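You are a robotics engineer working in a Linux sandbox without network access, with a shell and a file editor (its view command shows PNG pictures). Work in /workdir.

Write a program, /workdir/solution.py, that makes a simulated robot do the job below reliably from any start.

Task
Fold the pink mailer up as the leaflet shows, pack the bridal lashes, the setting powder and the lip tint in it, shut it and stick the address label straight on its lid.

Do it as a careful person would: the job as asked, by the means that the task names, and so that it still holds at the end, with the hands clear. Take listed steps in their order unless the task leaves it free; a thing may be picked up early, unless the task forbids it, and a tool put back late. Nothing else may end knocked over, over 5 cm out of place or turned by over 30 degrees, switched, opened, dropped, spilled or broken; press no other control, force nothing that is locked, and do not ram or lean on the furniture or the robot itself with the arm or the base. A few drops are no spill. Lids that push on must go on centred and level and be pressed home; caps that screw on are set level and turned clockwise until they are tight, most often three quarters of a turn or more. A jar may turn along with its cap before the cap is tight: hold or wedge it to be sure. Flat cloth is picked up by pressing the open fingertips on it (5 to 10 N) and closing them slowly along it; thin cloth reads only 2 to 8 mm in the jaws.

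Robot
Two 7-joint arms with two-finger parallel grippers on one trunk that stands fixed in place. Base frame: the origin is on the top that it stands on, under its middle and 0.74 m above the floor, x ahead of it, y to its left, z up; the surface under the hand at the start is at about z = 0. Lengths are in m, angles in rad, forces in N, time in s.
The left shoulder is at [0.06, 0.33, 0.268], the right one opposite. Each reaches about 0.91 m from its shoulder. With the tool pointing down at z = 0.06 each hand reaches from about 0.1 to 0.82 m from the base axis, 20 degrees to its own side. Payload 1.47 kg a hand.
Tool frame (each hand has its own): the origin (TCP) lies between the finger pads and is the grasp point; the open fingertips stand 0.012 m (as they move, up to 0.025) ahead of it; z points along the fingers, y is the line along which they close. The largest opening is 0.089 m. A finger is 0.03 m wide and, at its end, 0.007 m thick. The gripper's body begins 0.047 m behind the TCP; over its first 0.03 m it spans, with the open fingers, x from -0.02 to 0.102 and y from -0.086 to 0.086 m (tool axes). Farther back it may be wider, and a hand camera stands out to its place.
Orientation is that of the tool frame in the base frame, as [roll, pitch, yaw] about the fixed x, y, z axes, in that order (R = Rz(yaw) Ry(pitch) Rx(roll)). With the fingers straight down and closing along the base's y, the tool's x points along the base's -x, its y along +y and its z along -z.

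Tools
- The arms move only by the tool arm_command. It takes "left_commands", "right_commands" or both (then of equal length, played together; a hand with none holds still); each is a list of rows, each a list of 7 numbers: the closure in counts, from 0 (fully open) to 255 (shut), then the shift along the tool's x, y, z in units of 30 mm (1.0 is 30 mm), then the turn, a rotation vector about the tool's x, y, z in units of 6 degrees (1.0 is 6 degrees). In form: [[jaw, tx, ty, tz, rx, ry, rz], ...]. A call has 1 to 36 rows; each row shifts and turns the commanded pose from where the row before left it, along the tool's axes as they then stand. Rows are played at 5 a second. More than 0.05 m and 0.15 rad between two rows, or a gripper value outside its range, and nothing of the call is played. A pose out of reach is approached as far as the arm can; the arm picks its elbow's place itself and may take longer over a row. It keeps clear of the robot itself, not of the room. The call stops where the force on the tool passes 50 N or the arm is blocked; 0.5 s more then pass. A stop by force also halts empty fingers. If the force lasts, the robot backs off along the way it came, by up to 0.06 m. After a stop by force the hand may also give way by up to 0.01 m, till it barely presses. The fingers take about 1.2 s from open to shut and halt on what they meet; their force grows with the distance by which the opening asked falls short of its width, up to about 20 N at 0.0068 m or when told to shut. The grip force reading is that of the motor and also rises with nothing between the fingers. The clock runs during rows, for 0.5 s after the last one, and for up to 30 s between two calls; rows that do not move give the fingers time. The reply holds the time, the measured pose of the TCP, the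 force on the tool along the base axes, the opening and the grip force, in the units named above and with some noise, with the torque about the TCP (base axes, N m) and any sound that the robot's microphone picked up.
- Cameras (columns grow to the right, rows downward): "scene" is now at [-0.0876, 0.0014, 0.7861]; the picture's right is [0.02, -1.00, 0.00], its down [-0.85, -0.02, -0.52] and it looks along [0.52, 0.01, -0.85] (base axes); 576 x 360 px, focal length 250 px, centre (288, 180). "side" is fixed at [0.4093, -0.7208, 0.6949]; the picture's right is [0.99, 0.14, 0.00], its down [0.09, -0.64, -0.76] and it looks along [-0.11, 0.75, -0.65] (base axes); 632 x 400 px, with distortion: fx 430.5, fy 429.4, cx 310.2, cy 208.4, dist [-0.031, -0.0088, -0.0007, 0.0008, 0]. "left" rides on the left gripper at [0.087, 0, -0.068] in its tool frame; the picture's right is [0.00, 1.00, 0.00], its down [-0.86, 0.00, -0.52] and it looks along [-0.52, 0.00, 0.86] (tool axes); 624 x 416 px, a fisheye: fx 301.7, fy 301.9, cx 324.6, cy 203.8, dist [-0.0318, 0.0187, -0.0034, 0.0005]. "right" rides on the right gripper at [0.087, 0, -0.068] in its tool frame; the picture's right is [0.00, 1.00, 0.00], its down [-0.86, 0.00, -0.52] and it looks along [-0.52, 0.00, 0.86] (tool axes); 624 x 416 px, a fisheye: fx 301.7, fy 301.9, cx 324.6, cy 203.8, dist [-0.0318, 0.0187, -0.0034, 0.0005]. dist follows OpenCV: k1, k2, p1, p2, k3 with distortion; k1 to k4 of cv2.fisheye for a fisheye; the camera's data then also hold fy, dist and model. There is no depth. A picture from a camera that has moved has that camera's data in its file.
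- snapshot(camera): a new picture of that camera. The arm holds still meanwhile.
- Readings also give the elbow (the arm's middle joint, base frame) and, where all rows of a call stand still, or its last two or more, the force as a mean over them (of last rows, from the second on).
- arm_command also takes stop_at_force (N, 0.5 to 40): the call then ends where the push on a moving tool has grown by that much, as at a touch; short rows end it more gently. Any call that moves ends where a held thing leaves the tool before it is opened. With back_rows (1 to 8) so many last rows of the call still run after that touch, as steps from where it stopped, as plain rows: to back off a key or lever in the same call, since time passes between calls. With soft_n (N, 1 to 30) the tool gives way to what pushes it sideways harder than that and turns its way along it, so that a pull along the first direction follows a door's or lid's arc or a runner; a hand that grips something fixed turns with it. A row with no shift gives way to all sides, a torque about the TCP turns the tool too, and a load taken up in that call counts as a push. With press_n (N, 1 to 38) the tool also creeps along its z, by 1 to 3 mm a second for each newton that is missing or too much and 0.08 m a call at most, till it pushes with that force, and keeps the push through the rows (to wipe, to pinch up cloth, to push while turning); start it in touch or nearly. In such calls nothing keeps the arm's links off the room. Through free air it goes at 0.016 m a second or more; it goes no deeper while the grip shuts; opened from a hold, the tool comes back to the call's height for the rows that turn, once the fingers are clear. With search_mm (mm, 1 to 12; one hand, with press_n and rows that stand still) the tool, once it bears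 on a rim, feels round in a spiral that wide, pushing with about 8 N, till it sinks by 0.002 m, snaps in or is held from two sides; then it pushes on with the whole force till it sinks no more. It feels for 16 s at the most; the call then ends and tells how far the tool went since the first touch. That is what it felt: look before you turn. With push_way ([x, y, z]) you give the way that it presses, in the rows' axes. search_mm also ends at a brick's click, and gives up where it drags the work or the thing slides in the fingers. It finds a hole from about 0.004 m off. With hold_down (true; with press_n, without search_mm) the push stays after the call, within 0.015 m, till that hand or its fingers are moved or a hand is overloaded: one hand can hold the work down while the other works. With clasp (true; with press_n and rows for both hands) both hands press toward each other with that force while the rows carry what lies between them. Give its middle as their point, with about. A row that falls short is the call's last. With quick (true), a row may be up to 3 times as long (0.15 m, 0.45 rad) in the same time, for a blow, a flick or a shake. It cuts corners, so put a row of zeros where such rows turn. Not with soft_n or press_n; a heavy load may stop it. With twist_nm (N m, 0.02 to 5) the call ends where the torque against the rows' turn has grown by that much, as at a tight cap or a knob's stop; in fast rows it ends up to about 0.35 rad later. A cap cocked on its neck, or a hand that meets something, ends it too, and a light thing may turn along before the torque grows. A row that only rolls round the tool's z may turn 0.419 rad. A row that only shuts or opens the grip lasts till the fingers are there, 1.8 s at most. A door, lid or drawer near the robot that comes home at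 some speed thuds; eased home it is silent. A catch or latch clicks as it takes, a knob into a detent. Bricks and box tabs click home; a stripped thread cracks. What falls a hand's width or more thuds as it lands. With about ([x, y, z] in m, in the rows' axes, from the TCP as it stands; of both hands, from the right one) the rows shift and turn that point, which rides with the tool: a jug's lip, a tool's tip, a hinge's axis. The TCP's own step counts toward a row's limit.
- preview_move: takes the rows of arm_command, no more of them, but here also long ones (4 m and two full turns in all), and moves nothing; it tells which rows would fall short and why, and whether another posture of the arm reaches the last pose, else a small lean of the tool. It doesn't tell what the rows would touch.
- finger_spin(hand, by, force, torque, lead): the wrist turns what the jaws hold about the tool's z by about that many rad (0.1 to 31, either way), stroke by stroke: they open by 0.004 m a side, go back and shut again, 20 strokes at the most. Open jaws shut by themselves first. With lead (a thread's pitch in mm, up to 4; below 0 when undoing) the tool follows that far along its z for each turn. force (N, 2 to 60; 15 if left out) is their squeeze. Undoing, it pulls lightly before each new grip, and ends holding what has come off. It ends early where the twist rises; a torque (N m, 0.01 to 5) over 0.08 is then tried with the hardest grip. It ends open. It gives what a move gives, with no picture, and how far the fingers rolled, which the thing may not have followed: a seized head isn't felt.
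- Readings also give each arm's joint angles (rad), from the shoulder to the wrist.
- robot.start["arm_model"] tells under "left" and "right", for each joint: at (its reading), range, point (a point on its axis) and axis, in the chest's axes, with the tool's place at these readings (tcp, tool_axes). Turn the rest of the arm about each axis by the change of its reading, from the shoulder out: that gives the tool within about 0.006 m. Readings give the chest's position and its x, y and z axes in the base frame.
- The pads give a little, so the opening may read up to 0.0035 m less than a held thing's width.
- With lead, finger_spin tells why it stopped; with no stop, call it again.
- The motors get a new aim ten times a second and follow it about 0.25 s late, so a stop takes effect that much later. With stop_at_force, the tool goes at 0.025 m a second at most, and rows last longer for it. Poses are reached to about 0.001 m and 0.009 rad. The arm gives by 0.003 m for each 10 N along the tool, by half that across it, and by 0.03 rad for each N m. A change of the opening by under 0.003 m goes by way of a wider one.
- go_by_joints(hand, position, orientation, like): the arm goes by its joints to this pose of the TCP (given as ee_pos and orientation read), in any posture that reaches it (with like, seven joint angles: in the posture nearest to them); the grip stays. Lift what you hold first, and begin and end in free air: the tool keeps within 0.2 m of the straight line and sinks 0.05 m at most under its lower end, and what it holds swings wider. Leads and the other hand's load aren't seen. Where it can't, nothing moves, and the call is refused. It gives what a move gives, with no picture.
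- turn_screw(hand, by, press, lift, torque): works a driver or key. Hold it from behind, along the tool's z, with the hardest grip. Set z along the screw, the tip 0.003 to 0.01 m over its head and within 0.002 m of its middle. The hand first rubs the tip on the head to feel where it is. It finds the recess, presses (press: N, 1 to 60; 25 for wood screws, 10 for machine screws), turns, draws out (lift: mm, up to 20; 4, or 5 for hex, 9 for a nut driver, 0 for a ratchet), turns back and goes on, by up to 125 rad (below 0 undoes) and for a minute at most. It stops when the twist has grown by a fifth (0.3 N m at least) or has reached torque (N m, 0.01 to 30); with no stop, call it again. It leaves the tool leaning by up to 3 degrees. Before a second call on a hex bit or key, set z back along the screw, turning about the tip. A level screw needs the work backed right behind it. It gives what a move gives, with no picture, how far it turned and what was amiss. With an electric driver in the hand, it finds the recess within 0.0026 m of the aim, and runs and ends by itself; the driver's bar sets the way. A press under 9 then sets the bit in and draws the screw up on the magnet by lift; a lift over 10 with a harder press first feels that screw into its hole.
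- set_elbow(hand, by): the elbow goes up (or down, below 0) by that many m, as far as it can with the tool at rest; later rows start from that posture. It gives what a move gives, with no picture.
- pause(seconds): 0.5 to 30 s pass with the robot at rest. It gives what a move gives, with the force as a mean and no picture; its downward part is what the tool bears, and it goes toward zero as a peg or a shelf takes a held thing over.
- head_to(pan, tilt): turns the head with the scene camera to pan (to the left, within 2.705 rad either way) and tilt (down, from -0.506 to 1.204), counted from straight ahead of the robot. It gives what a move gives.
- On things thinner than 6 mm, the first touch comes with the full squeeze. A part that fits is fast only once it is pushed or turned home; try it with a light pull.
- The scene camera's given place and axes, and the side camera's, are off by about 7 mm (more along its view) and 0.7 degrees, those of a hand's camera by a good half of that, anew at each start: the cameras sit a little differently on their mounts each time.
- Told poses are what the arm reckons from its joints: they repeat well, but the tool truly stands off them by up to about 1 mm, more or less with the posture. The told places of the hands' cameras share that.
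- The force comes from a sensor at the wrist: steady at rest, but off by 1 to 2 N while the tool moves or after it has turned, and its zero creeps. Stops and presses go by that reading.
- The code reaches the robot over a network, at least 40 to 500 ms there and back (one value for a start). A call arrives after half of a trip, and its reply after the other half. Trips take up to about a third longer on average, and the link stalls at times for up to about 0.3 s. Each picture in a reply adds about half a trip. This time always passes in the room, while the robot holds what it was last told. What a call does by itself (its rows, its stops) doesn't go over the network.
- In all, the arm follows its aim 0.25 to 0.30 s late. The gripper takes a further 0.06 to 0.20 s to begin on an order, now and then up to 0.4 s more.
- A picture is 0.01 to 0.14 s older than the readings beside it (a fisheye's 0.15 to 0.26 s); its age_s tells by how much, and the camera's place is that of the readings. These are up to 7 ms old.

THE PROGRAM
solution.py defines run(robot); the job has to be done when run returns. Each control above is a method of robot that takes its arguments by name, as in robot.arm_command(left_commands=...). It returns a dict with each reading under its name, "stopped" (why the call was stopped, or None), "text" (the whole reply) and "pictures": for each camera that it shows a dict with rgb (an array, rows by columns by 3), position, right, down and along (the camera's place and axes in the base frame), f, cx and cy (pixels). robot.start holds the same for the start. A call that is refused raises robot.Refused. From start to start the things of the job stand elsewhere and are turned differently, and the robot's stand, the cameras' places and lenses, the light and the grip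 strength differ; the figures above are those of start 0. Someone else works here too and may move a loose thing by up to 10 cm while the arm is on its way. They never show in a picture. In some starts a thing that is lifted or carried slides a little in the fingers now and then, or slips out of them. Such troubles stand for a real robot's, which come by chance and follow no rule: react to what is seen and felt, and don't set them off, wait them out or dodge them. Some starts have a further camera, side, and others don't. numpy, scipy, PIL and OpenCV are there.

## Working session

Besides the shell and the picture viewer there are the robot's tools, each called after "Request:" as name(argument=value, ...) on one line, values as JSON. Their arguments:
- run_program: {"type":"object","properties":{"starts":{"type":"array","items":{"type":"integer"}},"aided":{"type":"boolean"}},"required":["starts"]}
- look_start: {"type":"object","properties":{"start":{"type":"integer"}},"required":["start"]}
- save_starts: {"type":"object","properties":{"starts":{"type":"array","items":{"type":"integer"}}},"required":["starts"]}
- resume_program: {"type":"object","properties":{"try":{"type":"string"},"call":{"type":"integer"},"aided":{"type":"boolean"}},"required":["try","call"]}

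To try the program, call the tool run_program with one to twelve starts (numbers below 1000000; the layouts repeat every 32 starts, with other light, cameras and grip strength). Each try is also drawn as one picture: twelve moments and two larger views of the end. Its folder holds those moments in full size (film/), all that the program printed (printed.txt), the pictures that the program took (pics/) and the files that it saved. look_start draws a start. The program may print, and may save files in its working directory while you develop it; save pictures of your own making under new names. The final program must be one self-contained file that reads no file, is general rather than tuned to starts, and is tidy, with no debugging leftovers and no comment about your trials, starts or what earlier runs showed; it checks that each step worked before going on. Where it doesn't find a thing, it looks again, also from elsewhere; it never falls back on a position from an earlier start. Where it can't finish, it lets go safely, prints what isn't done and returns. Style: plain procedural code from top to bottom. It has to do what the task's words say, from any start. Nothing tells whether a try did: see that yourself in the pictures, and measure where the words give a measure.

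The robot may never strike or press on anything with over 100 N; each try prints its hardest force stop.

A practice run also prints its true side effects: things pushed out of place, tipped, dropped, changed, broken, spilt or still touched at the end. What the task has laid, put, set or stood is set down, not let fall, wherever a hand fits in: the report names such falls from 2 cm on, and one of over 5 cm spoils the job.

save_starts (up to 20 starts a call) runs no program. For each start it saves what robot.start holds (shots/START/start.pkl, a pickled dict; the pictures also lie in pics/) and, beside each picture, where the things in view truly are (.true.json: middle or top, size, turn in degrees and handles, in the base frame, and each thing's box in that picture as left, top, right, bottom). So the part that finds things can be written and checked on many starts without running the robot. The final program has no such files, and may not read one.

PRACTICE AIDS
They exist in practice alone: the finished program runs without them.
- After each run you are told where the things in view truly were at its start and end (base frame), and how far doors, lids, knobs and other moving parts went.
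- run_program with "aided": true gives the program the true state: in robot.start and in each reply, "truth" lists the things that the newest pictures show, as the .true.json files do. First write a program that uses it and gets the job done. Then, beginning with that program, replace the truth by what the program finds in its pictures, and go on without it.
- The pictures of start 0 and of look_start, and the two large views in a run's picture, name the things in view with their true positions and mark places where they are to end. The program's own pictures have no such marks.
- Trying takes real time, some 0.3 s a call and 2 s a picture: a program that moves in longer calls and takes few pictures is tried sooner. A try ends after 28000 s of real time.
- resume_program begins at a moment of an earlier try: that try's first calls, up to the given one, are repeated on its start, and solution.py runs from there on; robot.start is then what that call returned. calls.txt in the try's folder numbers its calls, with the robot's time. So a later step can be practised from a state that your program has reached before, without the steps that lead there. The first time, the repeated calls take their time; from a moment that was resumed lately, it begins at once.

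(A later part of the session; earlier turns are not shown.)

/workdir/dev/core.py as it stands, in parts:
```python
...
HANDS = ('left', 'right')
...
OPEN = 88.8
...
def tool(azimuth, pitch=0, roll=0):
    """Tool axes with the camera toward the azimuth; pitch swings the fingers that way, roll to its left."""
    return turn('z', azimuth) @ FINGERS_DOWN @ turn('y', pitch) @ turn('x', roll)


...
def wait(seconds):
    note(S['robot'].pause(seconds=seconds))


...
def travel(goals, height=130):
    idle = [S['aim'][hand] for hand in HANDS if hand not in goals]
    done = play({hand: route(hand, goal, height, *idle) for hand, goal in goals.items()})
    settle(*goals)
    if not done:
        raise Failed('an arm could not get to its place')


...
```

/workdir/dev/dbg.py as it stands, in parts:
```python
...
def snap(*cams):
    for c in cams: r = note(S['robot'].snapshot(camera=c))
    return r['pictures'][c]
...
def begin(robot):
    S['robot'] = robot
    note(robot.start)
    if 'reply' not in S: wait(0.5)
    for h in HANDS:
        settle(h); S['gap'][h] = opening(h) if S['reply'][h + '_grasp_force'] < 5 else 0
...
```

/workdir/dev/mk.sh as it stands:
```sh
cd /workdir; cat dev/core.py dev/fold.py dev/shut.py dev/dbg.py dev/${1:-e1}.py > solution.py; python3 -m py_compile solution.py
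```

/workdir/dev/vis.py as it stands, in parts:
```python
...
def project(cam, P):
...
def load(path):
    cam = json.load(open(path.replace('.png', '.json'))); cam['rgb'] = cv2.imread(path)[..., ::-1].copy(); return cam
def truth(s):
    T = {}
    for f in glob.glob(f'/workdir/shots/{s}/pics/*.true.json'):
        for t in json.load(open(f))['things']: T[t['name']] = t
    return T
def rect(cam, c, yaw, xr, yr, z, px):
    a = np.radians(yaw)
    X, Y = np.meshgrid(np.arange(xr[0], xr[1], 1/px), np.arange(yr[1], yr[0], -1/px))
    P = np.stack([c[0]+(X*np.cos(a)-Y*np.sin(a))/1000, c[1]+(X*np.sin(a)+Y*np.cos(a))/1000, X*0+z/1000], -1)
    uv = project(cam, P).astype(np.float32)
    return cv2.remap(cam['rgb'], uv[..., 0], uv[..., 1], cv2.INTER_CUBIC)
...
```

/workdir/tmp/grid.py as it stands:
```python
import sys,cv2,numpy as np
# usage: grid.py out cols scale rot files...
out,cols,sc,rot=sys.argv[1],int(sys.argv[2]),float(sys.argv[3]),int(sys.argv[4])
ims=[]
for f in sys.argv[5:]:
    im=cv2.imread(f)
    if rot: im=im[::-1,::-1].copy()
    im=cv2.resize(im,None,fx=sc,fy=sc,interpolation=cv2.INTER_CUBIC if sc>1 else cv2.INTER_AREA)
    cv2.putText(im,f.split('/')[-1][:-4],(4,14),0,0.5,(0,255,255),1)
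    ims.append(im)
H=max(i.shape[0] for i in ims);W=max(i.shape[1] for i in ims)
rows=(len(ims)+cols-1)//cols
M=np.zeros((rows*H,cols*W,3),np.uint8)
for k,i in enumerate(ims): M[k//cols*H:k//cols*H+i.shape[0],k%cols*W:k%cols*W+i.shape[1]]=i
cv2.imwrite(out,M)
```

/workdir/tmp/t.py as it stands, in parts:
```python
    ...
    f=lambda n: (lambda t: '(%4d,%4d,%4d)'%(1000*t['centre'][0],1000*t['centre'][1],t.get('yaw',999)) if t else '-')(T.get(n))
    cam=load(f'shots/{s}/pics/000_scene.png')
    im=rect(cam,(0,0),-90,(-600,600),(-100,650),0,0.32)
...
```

View /workdir/tmp/o.png

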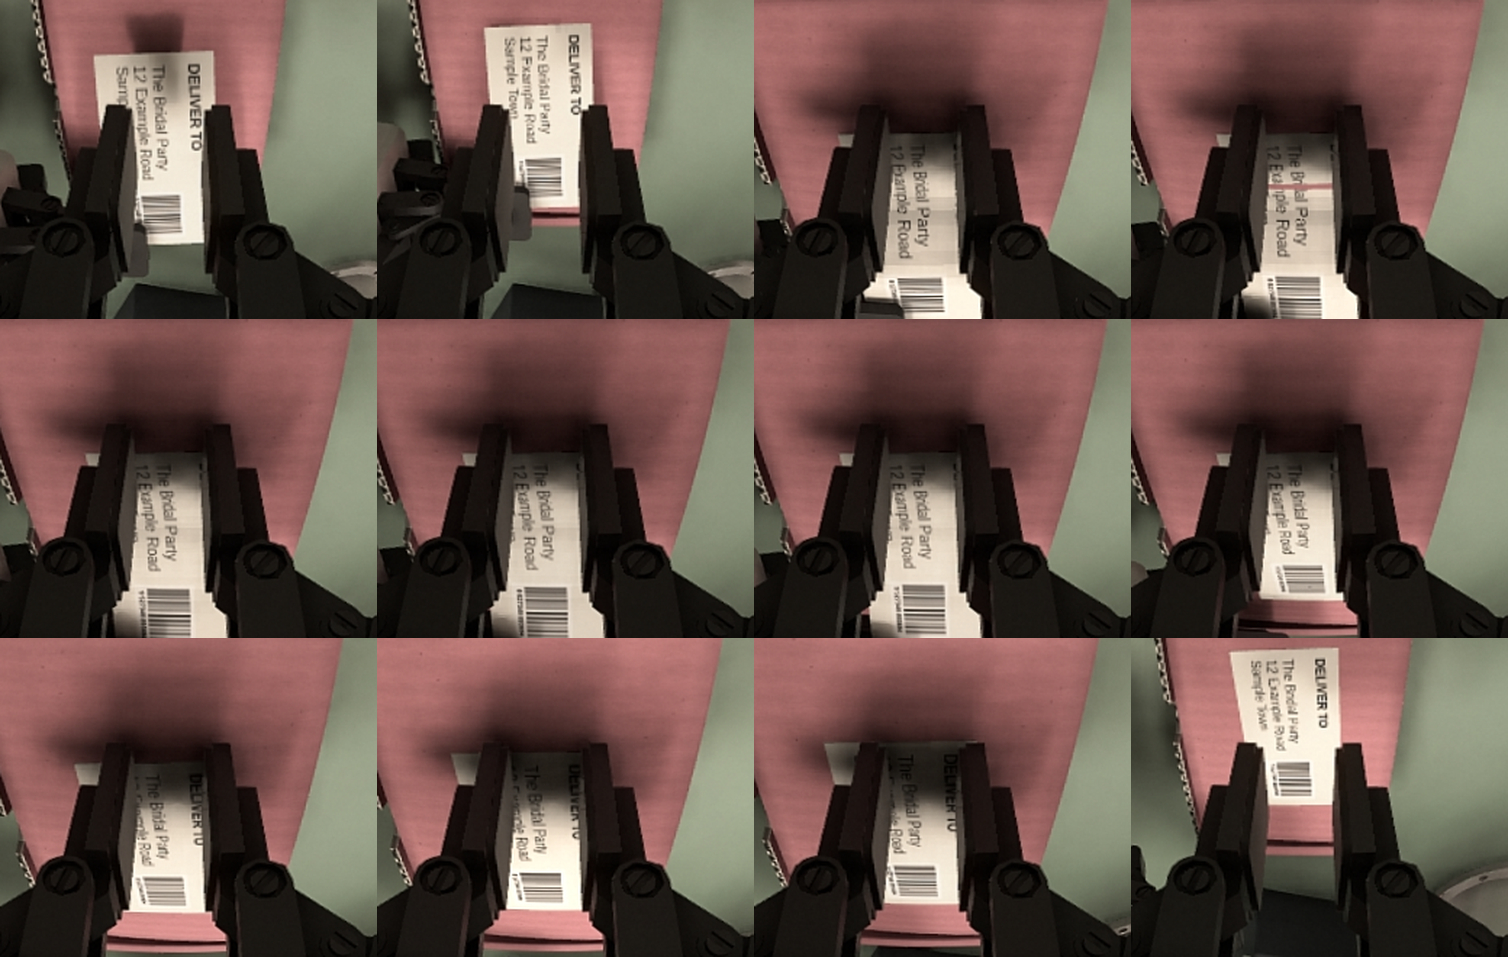

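```bash
cd /workdir
python3 tmp/grid.py tmp/o.png 3 0.9 0 $(for s in 6 7 8 9 11 16 18 19 23 29; do ls shots/$s/pics/*scene.png; done) $(ls shots/{6,7,8,9,11,16}/pics/*side.png 2>/dev/null | head -2)
```

```text
(no output)
```

View /workdir/tmp/o.png

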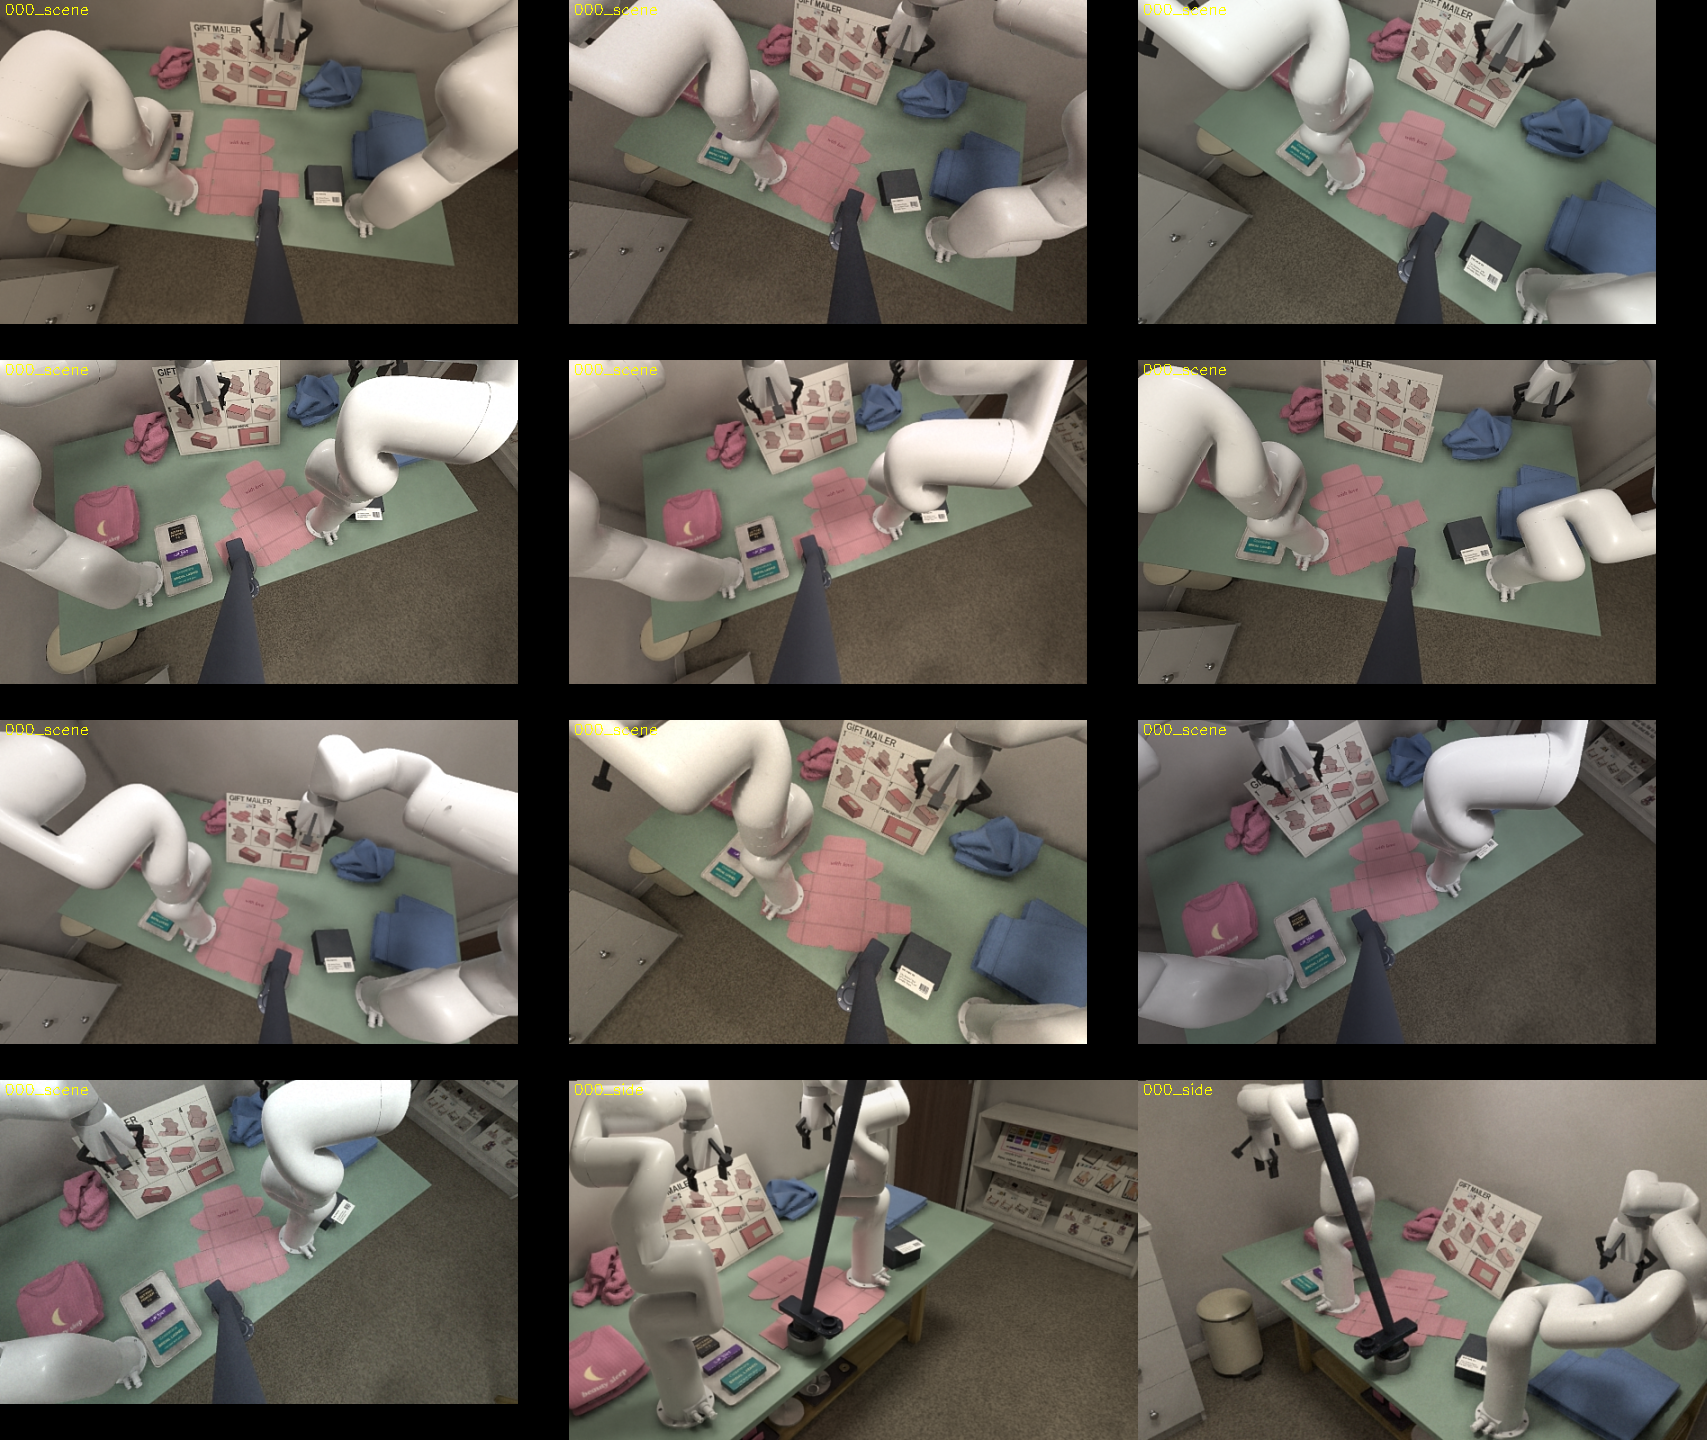

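```bash
cd /workdir && cat > tmp/m.py <<'E'
import sys; sys.path.insert(0,'dev')
from vis import *
ims=[]
for s in map(int,sys.argv[1:]):
    cam=load(f'shots/{s}/pics/000_scene.png'); px=0.42
    im=rect(cam,(0,0),-90,(-600,600),(-150,700),0,px).copy()
    P=lambda x,y:(int((600-y)*px),int((700-x)*px))
    for x in range(-100,701,100):
        for y in range(-500,501,100): cv2.circle(im,P(x,y),1 if (x%500 and y) else 2,(255,255,0),-1)
    cv2.putText(im,str(s),(4,20),0,0.7,(255,255,255),2)
    ims.append(im)
while len(ims)%3: ims.append(ims[0]*0)
cv2.imwrite('tmp/o.png',np.vstack([np.hstack(ims[k:k+3]) for k in range(0,len(ims),3)])[...,::-1])
E
python3 tmp/m.py 6 7 8 9 11 16 18 19 23 29
```

```text
(no output)
```

View /workdir/tmp/o.png

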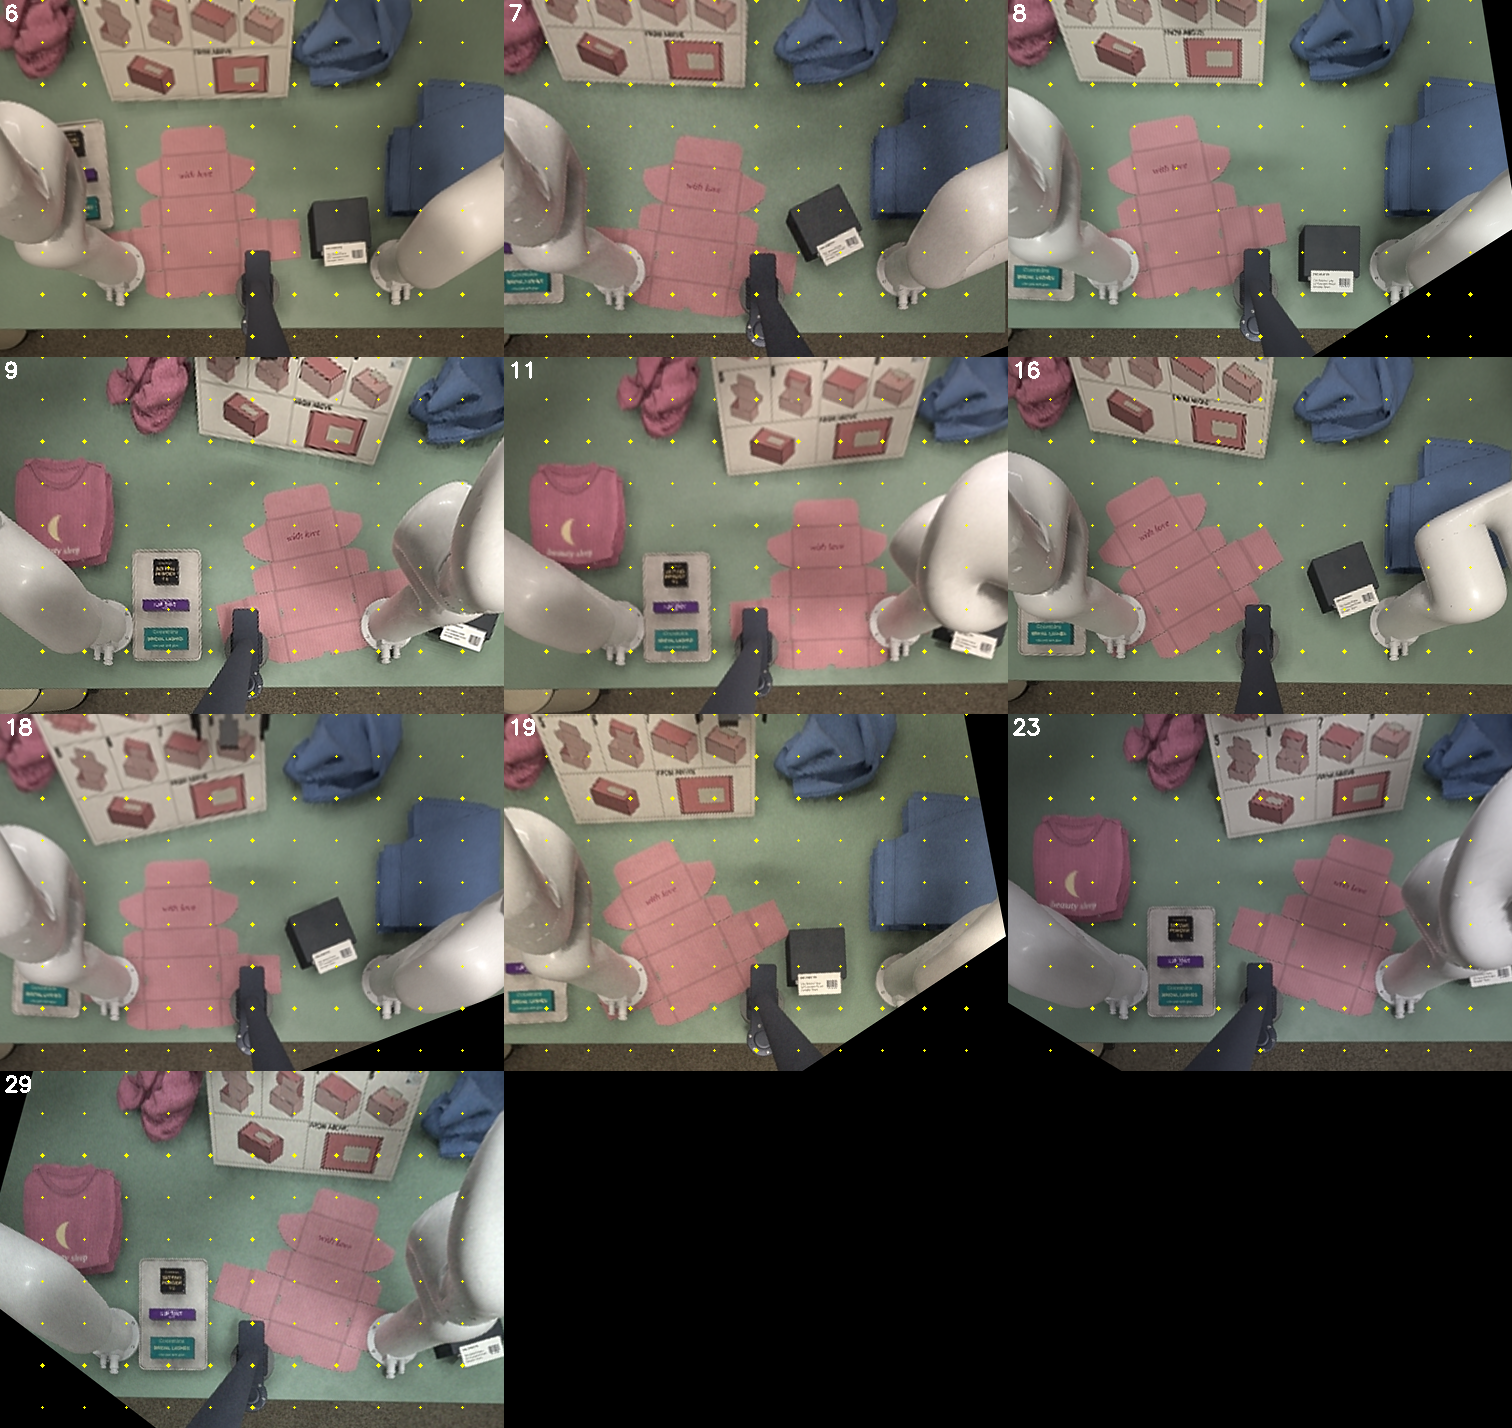

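```bash
cd /workdir && cat > tmp/c.py <<'E'
import sys; sys.path.insert(0,'dev')
from vis import *
np.set_printoptions(precision=2,suppress=True,linewidth=160)
out={}
for s in range(32):
    T=truth(s); m=T['pink mailer']; a=np.radians(m['yaw']); R=np.array([[np.cos(a),-np.sin(a),0],[np.sin(a),np.cos(a),0],[0,0,1]])
    for c in ('scene','left','right'):
        cam=load(f'shots/{s}/pics/000_{c}.png'); L=np.log(cam['rgb']+8.0)
        seen={t['name']:t for t in json.load(open(f'shots/{s}/pics/000_{c}.true.json'))['things']}
        F=np.dstack([L[...,0]-L[...,1],L[...,2]-L[...,1],L[...,1]])
        g=(F[...,0]+F[...,1])[F[...,2]>4]; thr=np.percentile(g,12)
        def at(P):
            uv=project(cam,P).round().astype(int); ok=(uv>=0).all(1)&(uv[:,0]<F.shape[1])&(uv[:,1]<F.shape[0])
            return F[uv[ok,1],uv[ok,0]]
        G=np.stack(np.meshgrid(np.arange(.1,.38,.01),np.arange(-.5,.5,.01),0),-1).reshape(-1,3)
        v=at(G); v=v[v[:,2]>3.8]; g=v[:,0]+v[:,1]
        if len(v)<200: continue
        ref=np.median(v[g<np.percentile(g,25)],0); out.setdefault('table',[]).append(ref)
        for n,t in seen.items():
            if n not in ('pink mailer','bridal lashes','setting powder','lip tint','address label','label feeder','order tray','folded shorts'): continue
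            b=np.radians(t['yaw']); Q=np.stack(np.meshgrid(np.linspace(-.4,.4,9)*t['size'][0],np.linspace(-.4,.4,9)*t['size'][1],t['size'][2]/2),-1).reshape(-1,3)
            v=at(Q@np.array([[np.cos(b),np.sin(b),0],[-np.sin(b),np.cos(b),0],[0,0,1]])+t['centre'])
            if len(v)>70: out.setdefault(n,[]).append(np.median(v,0)-ref)
        if m['yaw']>0 and c=='scene': out.setdefault('floor',[]).append(np.median(at(np.array([(x,y,0) for x in (.52,.54,.56) for y in np.linspace(-.3,.3,20)])),0)-ref)
for n,v in out.items(): print(n,len(v),*np.percentile(v,[0,10,50,90,100],axis=0).T)
d=pickle.load(open('shots/0/start.pkl','rb')); print({k:(type(v).__name__) for k,v in d['pictures']['left'].items()}, list(d['pictures']['scene']), [k for k in d])
E
python3 tmp/c.py; nproc
```

```text
table 94 [-0.17 -0.13 -0.08 -0.04  0.  ] [-0.24 -0.2  -0.15 -0.12 -0.07] [4.69 4.84 4.95 5.09 5.32]
pink mailer 54 [0.11 0.22 0.43 0.45 0.45] [0.03 0.08 0.15 0.15 0.16] [-0.35 -0.28 -0.1   0.08  0.2 ]
bridal lashes 75 [-0.78 -0.58 -0.44 -0.23  0.18] [0.05 0.07 0.08 0.1  0.17] [-2.95 -0.33 -0.19 -0.08  0.43]
setting powder 66 [0.03 0.15 0.2  0.22 0.24] [-0.04 -0.01  0.04  0.09  0.2 ] [-3.02 -1.39 -0.83 -0.08  0.34]
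lip tint 75 [0.03 0.14 0.38 0.49 0.56] [0.08 0.15 0.52 0.72 0.8 ] [-3.07 -1.01 -0.69 -0.04  0.38]
address label 46 [0.02 0.09 0.13 0.14 0.16] [0.06 0.07 0.08 0.1  0.14] [0.15 0.33 0.45 0.55 0.6 ]
order tray 36 [0.14 0.14 0.15 0.16 0.18] [0.06 0.06 0.08 0.09 0.1 ] [-0.2  -0.08  0.01  0.12  0.19]
floor 22 [0.17 0.17 0.19 0.2  0.2 ] [-0.04 -0.03 -0.02 -0.01 -0.  ] [-0.51 -0.51 -0.45 -0.41 -0.37]
folded shorts 5 [-0.06 -0.06 -0.02  0.13  0.14] [0.09 0.09 0.29 0.35 0.35] [-0.38 -0.33 -0.2   0.47  0.5 ]
label feeder 4 [0.09 0.09 0.1  0.13 0.13] [0.08 0.08 0.1  0.14 0.15] [-0.67 -0.64 -0.08  0.49  0.53]
{'position': 'ndarray', 'right': 'ndarray', 'down': 'ndarray', 'along': 'ndarray', 'f': 'float', 'cx': 'float', 'cy': 'float', 'fy': 'float', 'dist': 'ndarray', 'model': 'str', 'age_s': 'float', 'rgb': 'ndarray'} ['position', 'right', 'down', 'along', 'f', 'cx', 'cy', 'age_s', 'rgb'] ['stopped', 'text', 'time_s', 'left_ee_pos', 'left_orientation', 'left_force', 'left_ft_torque', 'left_opening', 'left_grasp_force', 'left_joint angles', 'left_elbow', 'right_ee_pos', 'right_orientation', 'right_force', 'right_ft_torque', 'right_opening', 'right_grasp_force', 'right_joint angles', 'right_elbow', 'chest position', 'chest axes', 'head pan, tilt', 'pictures', 'arm_model']
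2
```

```bash
cd /workdir && cat > dev/e3.py <<'E'

def trial(robot):
    begin(robot)
    for x, y, z, az, pitch in ((330, 210, 230, 75, 5), (290, 150, 200, -25, 5), (320, 360, 250, 0, 15), (230, 560, 250, 25, 10)):
        travel({h: (np.array([x, s * y, z], float), tool(s * az, pitch), OPEN) for h, s in zip(HANDS, (1, -1))}); wait(0.5)
        snap('left', 'right')
    snap('scene')
E
sh dev/mk.sh e3
```

```text
(no output)
```

Request:
run_program(starts=[0,7,11,24], aided=true)

```text
start 0: the program ran to its end; ended at 23 s after 17 calls; force stops 0; side effects: none; picture: runs/079_start0/film.png
truly, at the start (base frame, m): pink mailer middle [0.304, 0.05, 0.002], turned 94.0 degrees; bridal lashes middle [0.377, -0.289, 0.013], turned 89.0 degrees; pink mailer inside top [0.3, 0.05, 0.003], turned 94.0 degrees; setting powder middle [0.221, -0.285, 0.013], turned 89.0 degrees; lip tint middle [0.299, -0.287, 0.014], turned 89.0 degrees; address label middle [0.313, 0.386, 0.076], turned 79.0 degrees; pink mailer right front ear middle [0.381, 0.168, 0.002], turned to -0.0 degrees (shut 90.0, open 0.0); pink mailer front wall middle [0.39, 0.056, 0.002], turned to 0.0 degrees (shut 90.0, open 0.0); pink mailer right outer wall middle [0.296, 0.178, 0.002], turned to -0.0 degrees (shut 90.0, open 0.0); order tray middle [0.297, -0.287, 0.006], turned 89.0 degrees; pink mailer right wall top middle [0.294, 0.215, 0.002], turned to -0.0 degrees (shut 90.0, open 0.0); pink mailer left inner wall middle [0.317, -0.152, 0.002], turned to -0.0 degrees (shut 90.0, open 0.0); pink mailer right inner wall middle [0.291, 0.252, 0.002], turned to -0.0 degrees (shut 90.0, open 0.0); pink mailer left front ear middle [0.396, -0.057, 0.002], turned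 to -0.0 degrees (shut 90.0, open 0.0); pink mailer left wall top middle [0.315, -0.116, 0.002], turned to -0.0 degrees (shut 90.0, open 0.0); pink mailer right back ear middle [0.213, 0.157, 0.002], turned to 0.0 degrees (shut 90.0, open 0.0)
truly, at the end (base frame, m): pink mailer middle [0.304, 0.05, 0.002], turned 94.0 degrees; bridal lashes middle [0.377, -0.289, 0.013], turned 89.0 degrees; pink mailer inside top [0.3, 0.05, 0.003], turned 94.0 degrees; setting powder middle [0.221, -0.285, 0.013], turned 89.0 degrees; lip tint middle [0.299, -0.287, 0.014], turned 89.0 degrees; address label middle [0.313, 0.386, 0.076], turned 79.0 degrees; label feeder middle [0.253, 0.397, 0.038], turned 79.0 degrees; folded pyjama top middle [0.075, -0.522, 0.031], turned 90.0 degrees; folded pyjama top middle [0.078, -0.516, 0.01], turned 89.0 degrees; folded shorts middle [0.06, 0.648, 0.024], turned 180.0 degrees; folded shorts middle [0.06, 0.655, 0.008], turned -180.0 degrees; order tray middle [0.297, -0.287, 0.006], turned 89.0 degrees; pink mailer right inner wall middle [0.291, 0.252, 0.002], turned to -0.0 degrees (shut 90.0, open 0.0); pink mailer right wall top middle [0.294, 0.215, 0.002], turned to -0.0 degrees (shut 90.0, open 0.0)
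truly, parts that move: pink mailer right front ear turns from 90 (shut) to 0 (open) degrees: -0 at the start, -0 to -0 on the way, -0 at the end; pink mailer front wall turns from 90 (shut) to 0 (open) degrees: 0 at the start, 0 to 0 on the way, 0 at the end; pink mailer right outer wall turns from 90 (shut) to 0 (open) degrees: -0 at the start, -0 to -0 on the way, -0 at the end; pink mailer right wall top turns from 90 (shut) to 0 (open) degrees: -0 at the start, -0 to -0 on the way, -0 at the end; pink mailer left inner wall turns from 90 (shut) to 0 (open) degrees: -0 at the start, -0 to -0 on the way, -0 at the end; pink mailer right inner wall turns from 90 (shut) to 0 (open) degrees: -0 at the start, -0 to -0 on the way, -0 at the end; pink mailer left front ear turns from 90 (shut) to 0 (open) degrees: -0 at the start, -0 to -0 on the way, -0 at the end; pink mailer left wall top turns from 90 (shut) to 0 (open) degrees: -0 at the start, -0 to -0 on the way, -0 at the end

start 7: the program ran to its end; ended at 20 s after 17 calls; force stops 0; side effects: none; picture: runs/079_start7/film.png
truly, at the start (base frame, m): pink mailer middle [0.085, 0.156, 0.002], turned -98.0 degrees; bridal lashes middle [0.034, 0.536, 0.013], turned -88.0 degrees; pink mailer inside top [0.089, 0.155, 0.003], turned -98.0 degrees; setting powder middle [0.19, 0.54, 0.013], turned -88.0 degrees; lip tint middle [0.112, 0.538, 0.014], turned -88.0 degrees; address label middle [0.095, -0.164, 0.076], turned -63.0 degrees; leaflet middle [0.587, 0.241, 0.133], turned -93.0 degrees; pink mailer tuck flap middle [0.333, 0.12, 0.002], turned to -0.0 degrees (shut 90.0, open 0.0); shorts middle [0.608, -0.181, 0.028], its own corners (two of the hem, then the upper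 outer ends) [[0.533, -0.189, 0.001], [0.623, -0.088, 0.002], [0.573, -0.131, 0.023], [0.707, -0.142, 0.001]], the middle of its top edge [0.669, -0.127, 0.017], 20% lying open; order tray middle [0.114, 0.538, 0.006], turned -88.0 degrees; folded pyjama top middle [0.325, 0.772, 0.031], turned -90.0 degrees; pink mailer right lid wing middle [0.237, 0.025, 0.002], turned to 0.0 degrees (shut 90.0, open 0.0); pink mailer lid middle [0.253, 0.132, 0.002], turned to -0.0 degrees (shut 90.0, open 0.0); folded pyjama top middle [0.322, 0.766, 0.01], turned -91.0 degrees; pink mailer left lid wing middle [0.268, 0.238, 0.002], turned to 0.0 degrees (shut 90.0, open 0.0); pink mailer right back ear middle [0.152, 0.032, 0.002], turned to 0.0 degrees (shut 90.0, open 0.0)
truly, at the end (base frame, m): pink mailer middle [0.085, 0.156, 0.002], turned -98.0 degrees; bridal lashes middle [0.034, 0.536, 0.013], turned -88.0 degrees; pink mailer inside top [0.089, 0.155, 0.003], turned -98.0 degrees; setting powder middle [0.19, 0.54, 0.013], turned -88.0 degrees; lip tint middle [0.112, 0.538, 0.014], turned -88.0 degrees; address label middle [0.095, -0.164, 0.076], turned -63.0 degrees; order tray middle [0.114, 0.538, 0.006], turned -88.0 degrees; folded shorts middle [0.34, -0.398, 0.024], turned 0.0 degrees; folded shorts middle [0.34, -0.405, 0.008], turned 0.0 degrees; folded pyjama top middle [0.325, 0.772, 0.031], turned -90.0 degrees; folded pyjama top middle [0.322, 0.766, 0.01], turned -91.0 degrees; pink mailer left inner wall middle [0.114, 0.357, 0.002], turned to -0.0 degrees (shut 90.0, open 0.0); pink mailer left wall top middle [0.108, 0.32, 0.002], turned to -0.0 degrees (shut 90.0, open 0.0); pink mailer left outer wall middle [0.103, 0.283, 0.002], turned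 to -0.0 degrees (shut 90.0, open 0.0); pink mailer left back ear middle [0.184, 0.255, 0.002], turned to 0.0 degrees (shut 90.0, open 0.0); pink mailer left lid wing middle [0.268, 0.238, 0.002], turned to 0.0 degrees (shut 90.0, open 0.0)
truly, parts that move: pink mailer tuck flap turns from 90 (shut) to 0 (open) degrees: -0 at the start, -0 to -0 on the way, -0 at the end; pink mailer right lid wing turns from 90 (shut) to 0 (open) degrees: 0 at the start, 0 to 0 on the way, 0 at the end; pink mailer lid turns from 90 (shut) to 0 (open) degrees: -0 at the start, -0 to -0 on the way, -0 at the end; pink mailer left lid wing turns from 90 (shut) to 0 (open) degrees: 0 at the start, 0 to 0 on the way, 0 at the end; pink mailer right back ear turns from 90 (shut) to 0 (open) degrees: 0 at the start, 0 to 0 on the way, 0 at the end; pink mailer left back ear turns from 90 (shut) to 0 (open) degrees: 0 at the start, 0 to 0 on the way, 0 at the end; pink mailer back wall turns from 90 (shut) to 0 (open) degrees: -0 at the start, -0 to -0 on the way, -0 at the end; pink mailer left outer wall turns from 90 (shut) to 0 (open) degrees: -0 at the start, -0 to -0 on the way, -0 at the end

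start 11: the program ran to its end; ended at 26 s after 17 calls; force stops 0; side effects: none; picture: runs/079_start11/film.png
truly, at the start (base frame, m): pink mailer middle [0.076, -0.174, 0.002], turned -89.0 degrees; bridal lashes middle [0.025, 0.19, 0.013], turned -90.0 degrees; pink mailer inside top [0.08, -0.174, 0.003], turned -89.0 degrees; setting powder middle [0.181, 0.19, 0.013], turned -90.0 degrees; lip tint middle [0.103, 0.19, 0.014], turned -90.0 degrees; address label middle [-0.003, -0.468, 0.076], turned -106.0 degrees; leaflet middle [0.533, -0.137, 0.133], turned -85.0 degrees; pink mailer tuck flap middle [0.327, -0.169, 0.002], turned to -0.0 degrees (shut 90.0, open 0.0); pink mailer left lid wing middle [0.243, -0.063, 0.002], turned to 0.0 degrees (shut 90.0, open 0.0); pink mailer lid middle [0.246, -0.17, 0.002], turned to -0.0 degrees (shut 90.0, open 0.0); pink mailer right lid wing middle [0.248, -0.278, 0.002], turned to 0.0 degrees (shut 90.0, open 0.0); shorts middle [0.608, -0.531, 0.028], its own corners (two of the hem, then the upper outer ends) [[0.533, -0.539, 0.001], [0.623, -0.438, 0.002], [0.573, -0.481, 0.023], [0.707, -0.492, 0.001]], the middle of its top edge [0.669, -0.477, 0.017], 20% lying open; pink mailer left back ear middle [0.158, -0.059, 0.002], turned to 0.0 degrees (shut 90.0, open 0.0); pink mailer back wall middle [0.162, -0.172, 0.002], turned to -0.0 degrees (shut 90.0, open 0.0); pink mailer right back ear middle [0.162, -0.285, 0.002], turned to 0.0 degrees (shut 90.0, open 0.0); label feeder middle [0.056, -0.485, 0.038], turned -106.0 degrees
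truly, at the end (base frame, m): pink mailer middle [0.076, -0.174, 0.002], turned -89.0 degrees; bridal lashes middle [0.025, 0.19, 0.013], turned -90.0 degrees; pink mailer inside top [0.08, -0.174, 0.003], turned -89.0 degrees; setting powder middle [0.181, 0.19, 0.013], turned -90.0 degrees; lip tint middle [0.103, 0.19, 0.014], turned -90.0 degrees; address label middle [-0.003, -0.468, 0.076], turned -106.0 degrees; folded pyjama top middle [0.325, 0.422, 0.031], turned -90.0 degrees; label feeder middle [0.056, -0.485, 0.038], turned -106.0 degrees; folded pyjama top middle [0.322, 0.416, 0.01], turned -91.0 degrees; folded shorts middle [0.34, -0.748, 0.024], turned 0.0 degrees; folded shorts middle [0.34, -0.755, 0.008], turned 0.0 degrees; pink mailer right inner wall middle [0.08, -0.377, 0.002], turned to -0.0 degrees (shut 90.0, open 0.0); pink mailer right lid wing middle [0.248, -0.278, 0.002], turned to 0.0 degrees (shut 90.0, open 0.0); pink mailer right back ear middle [0.162, -0.285, 0.002], turned to 0.0 degrees (shut 90.0, open 0.0); pink mailer right outer wall middle [0.078, -0.302, 0.002], turned to -0.0 degrees (shut 90.0, open 0.0); pink mailer right front ear middle [-0.007, -0.288, 0.002], turned to -0.0 degrees (shut 90.0, open 0.0)
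truly, parts that move: pink mailer tuck flap turns from 90 (shut) to 0 (open) degrees: -0 at the start, -0 to -0 on the way, -0 at the end; pink mailer left lid wing turns from 90 (shut) to 0 (open) degrees: 0 at the start, 0 to 0 on the way, 0 at the end; pink mailer lid turns from 90 (shut) to 0 (open) degrees: -0 at the start, -0 to -0 on the way, -0 at the end; pink mailer right lid wing turns from 90 (shut) to 0 (open) degrees: 0 at the start, 0 to 0 on the way, 0 at the end; pink mailer left back ear turns from 90 (shut) to 0 (open) degrees: 0 at the start, 0 to 0 on the way, 0 at the end; pink mailer back wall turns from 90 (shut) to 0 (open) degrees: -0 at the start, -0 to -0 on the way, -0 at the end; pink mailer right back ear turns from 90 (shut) to 0 (open) degrees: 0 at the start, 0 to 0 on the way, 0 at the end; pink mailer left outer wall turns from 90 (shut) to 0 (open) degrees: -0 at the start, -0 to -0 on the way, -0 at the end

start 24: the program ran to its end; ended at 23 s after 17 calls; force stops 0; side effects: none; picture: runs/079_start24/film.png
truly, at the start (base frame, m): pink mailer middle [0.185, 0.027, 0.002], turned 93.0 degrees; bridal lashes middle [0.269, -0.284, 0.013], turned -178.0 degrees; pink mailer inside top [0.181, 0.027, 0.003], turned 93.0 degrees; setting powder middle [0.274, -0.44, 0.013], turned -178.0 degrees; lip tint middle [0.272, -0.362, 0.014], turned -178.0 degrees; address label middle [0.288, 0.402, 0.076], turned 83.0 degrees; order tray middle [0.272, -0.364, 0.006], turned -178.0 degrees; pink mailer front wall middle [0.271, 0.032, 0.002], turned to 0.0 degrees (shut 90.0, open 0.0); pink mailer left front ear middle [0.276, -0.081, 0.002], turned to -0.0 degrees (shut 90.0, open 0.0); pink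 mailer left inner wall middle [0.196, -0.176, 0.002], turned to -0.0 degrees (shut 90.0, open 0.0); pink mailer right front ear middle [0.263, 0.144, 0.002], turned to -0.0 degrees (shut 90.0, open 0.0); pink mailer left wall top middle [0.194, -0.139, 0.002], turned to -0.0 degrees (shut 90.0, open 0.0); pink mailer left outer wall middle [0.192, -0.101, 0.002], turned to -0.0 degrees (shut 90.0, open 0.0)
truly, at the end (base frame, m): pink mailer middle [0.185, 0.027, 0.002], turned 93.0 degrees; bridal lashes middle [0.269, -0.284, 0.013], turned -178.0 degrees; pink mailer inside top [0.181, 0.027, 0.003], turned 93.0 degrees; setting powder middle [0.274, -0.44, 0.013], turned -178.0 degrees; lip tint middle [0.272, -0.362, 0.014], turned -178.0 degrees; address label middle [0.288, 0.402, 0.076], turned 83.0 degrees; label feeder middle [0.227, 0.41, 0.038], turned 83.0 degrees; order tray middle [0.272, -0.364, 0.006], turned -178.0 degrees; folded pyjama top middle [-0.025, -0.522, 0.031], turned 90.0 degrees; folded pyjama top middle [-0.022, -0.516, 0.01], turned 89.0 degrees; folded shorts middle [-0.04, 0.648, 0.024], turned 180.0 degrees; folded shorts middle [-0.04, 0.655, 0.008], turned -180.0 degrees; pink mailer right inner wall middle [0.174, 0.229, 0.002], turned to -0.0 degrees (shut 90.0, open 0.0); pink mailer right wall top middle [0.176, 0.192, 0.002], turned to -0.0 degrees (shut 90.0, open 0.0)
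truly, parts that move: pink mailer front wall turns from 90 (shut) to 0 (open) degrees: 0 at the start, 0 to 0 on the way, 0 at the end; pink mailer left front ear turns from 90 (shut) to 0 (open) degrees: -0 at the start, -0 to -0 on the way, -0 at the end; pink mailer left inner wall turns from 90 (shut) to 0 (open) degrees: -0 at the start, -0 to -0 on the way, -0 at the end; pink mailer right front ear turns from 90 (shut) to 0 (open) degrees: -0 at the start, -0 to -0 on the way, -0 at the end; pink mailer left wall top turns from 90 (shut) to 0 (open) degrees: -0 at the start, -0 to -0 on the way, -0 at the end; pink mailer left outer wall turns from 90 (shut) to 0 (open) degrees: -0 at the start, -0 to -0 on the way, -0 at the end; pink mailer right wall top turns from 90 (shut) to 0 (open) degrees: -0 at the start, -0 to -0 on the way, -0 at the end; pink mailer right inner wall turns from 90 (shut) to 0 (open) degrees: -0 at the start, -0 to -0 on the way, -0 at the end
```

```bash
cd /workdir; ls -d runs/08*; python3 tmp/grid.py tmp/o.png 5 0.52 0 $(ls runs/080_*/pics/*.png | tail -9) shots/7/pics/000_scene.png $(ls runs/081_*/pics/*.png | tail -9)
```

```text
ls: cannot access 'runs/08*': No such file or directory
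ls: cannot access 'runs/080_*/pics/*.png': No such file or directory
ls: cannot access 'runs/081_*/pics/*.png': No such file or directory
```

View /workdir/tmp/o.png

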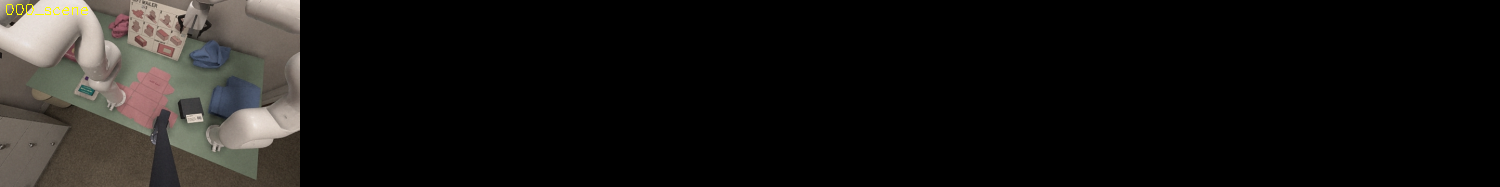

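```bash
cd /workdir && ls runs/079_start7/pics | tr '\n' ' '; python3 tmp/grid.py tmp/o.png 5 0.52 0 $(ls runs/079_start7/pics/*.png | tail -9) shots/7/pics/000_scene.png $(ls runs/079_start11/pics/*.png | tail -9)
```

```text
000_left.json 000_left.png 000_right.json 000_right.png 000_scene.json 000_scene.png 000_side.json 000_side.png 004_left.json 004_left.png 005_right.json 005_right.png 009_left.json 009_left.png 010_right.json 010_right.png 013_left.json 013_left.png 014_right.json 014_right.png 018_left.json 018_left.png 019_right.json 019_right.png 020_scene.json 020_scene.png 
```

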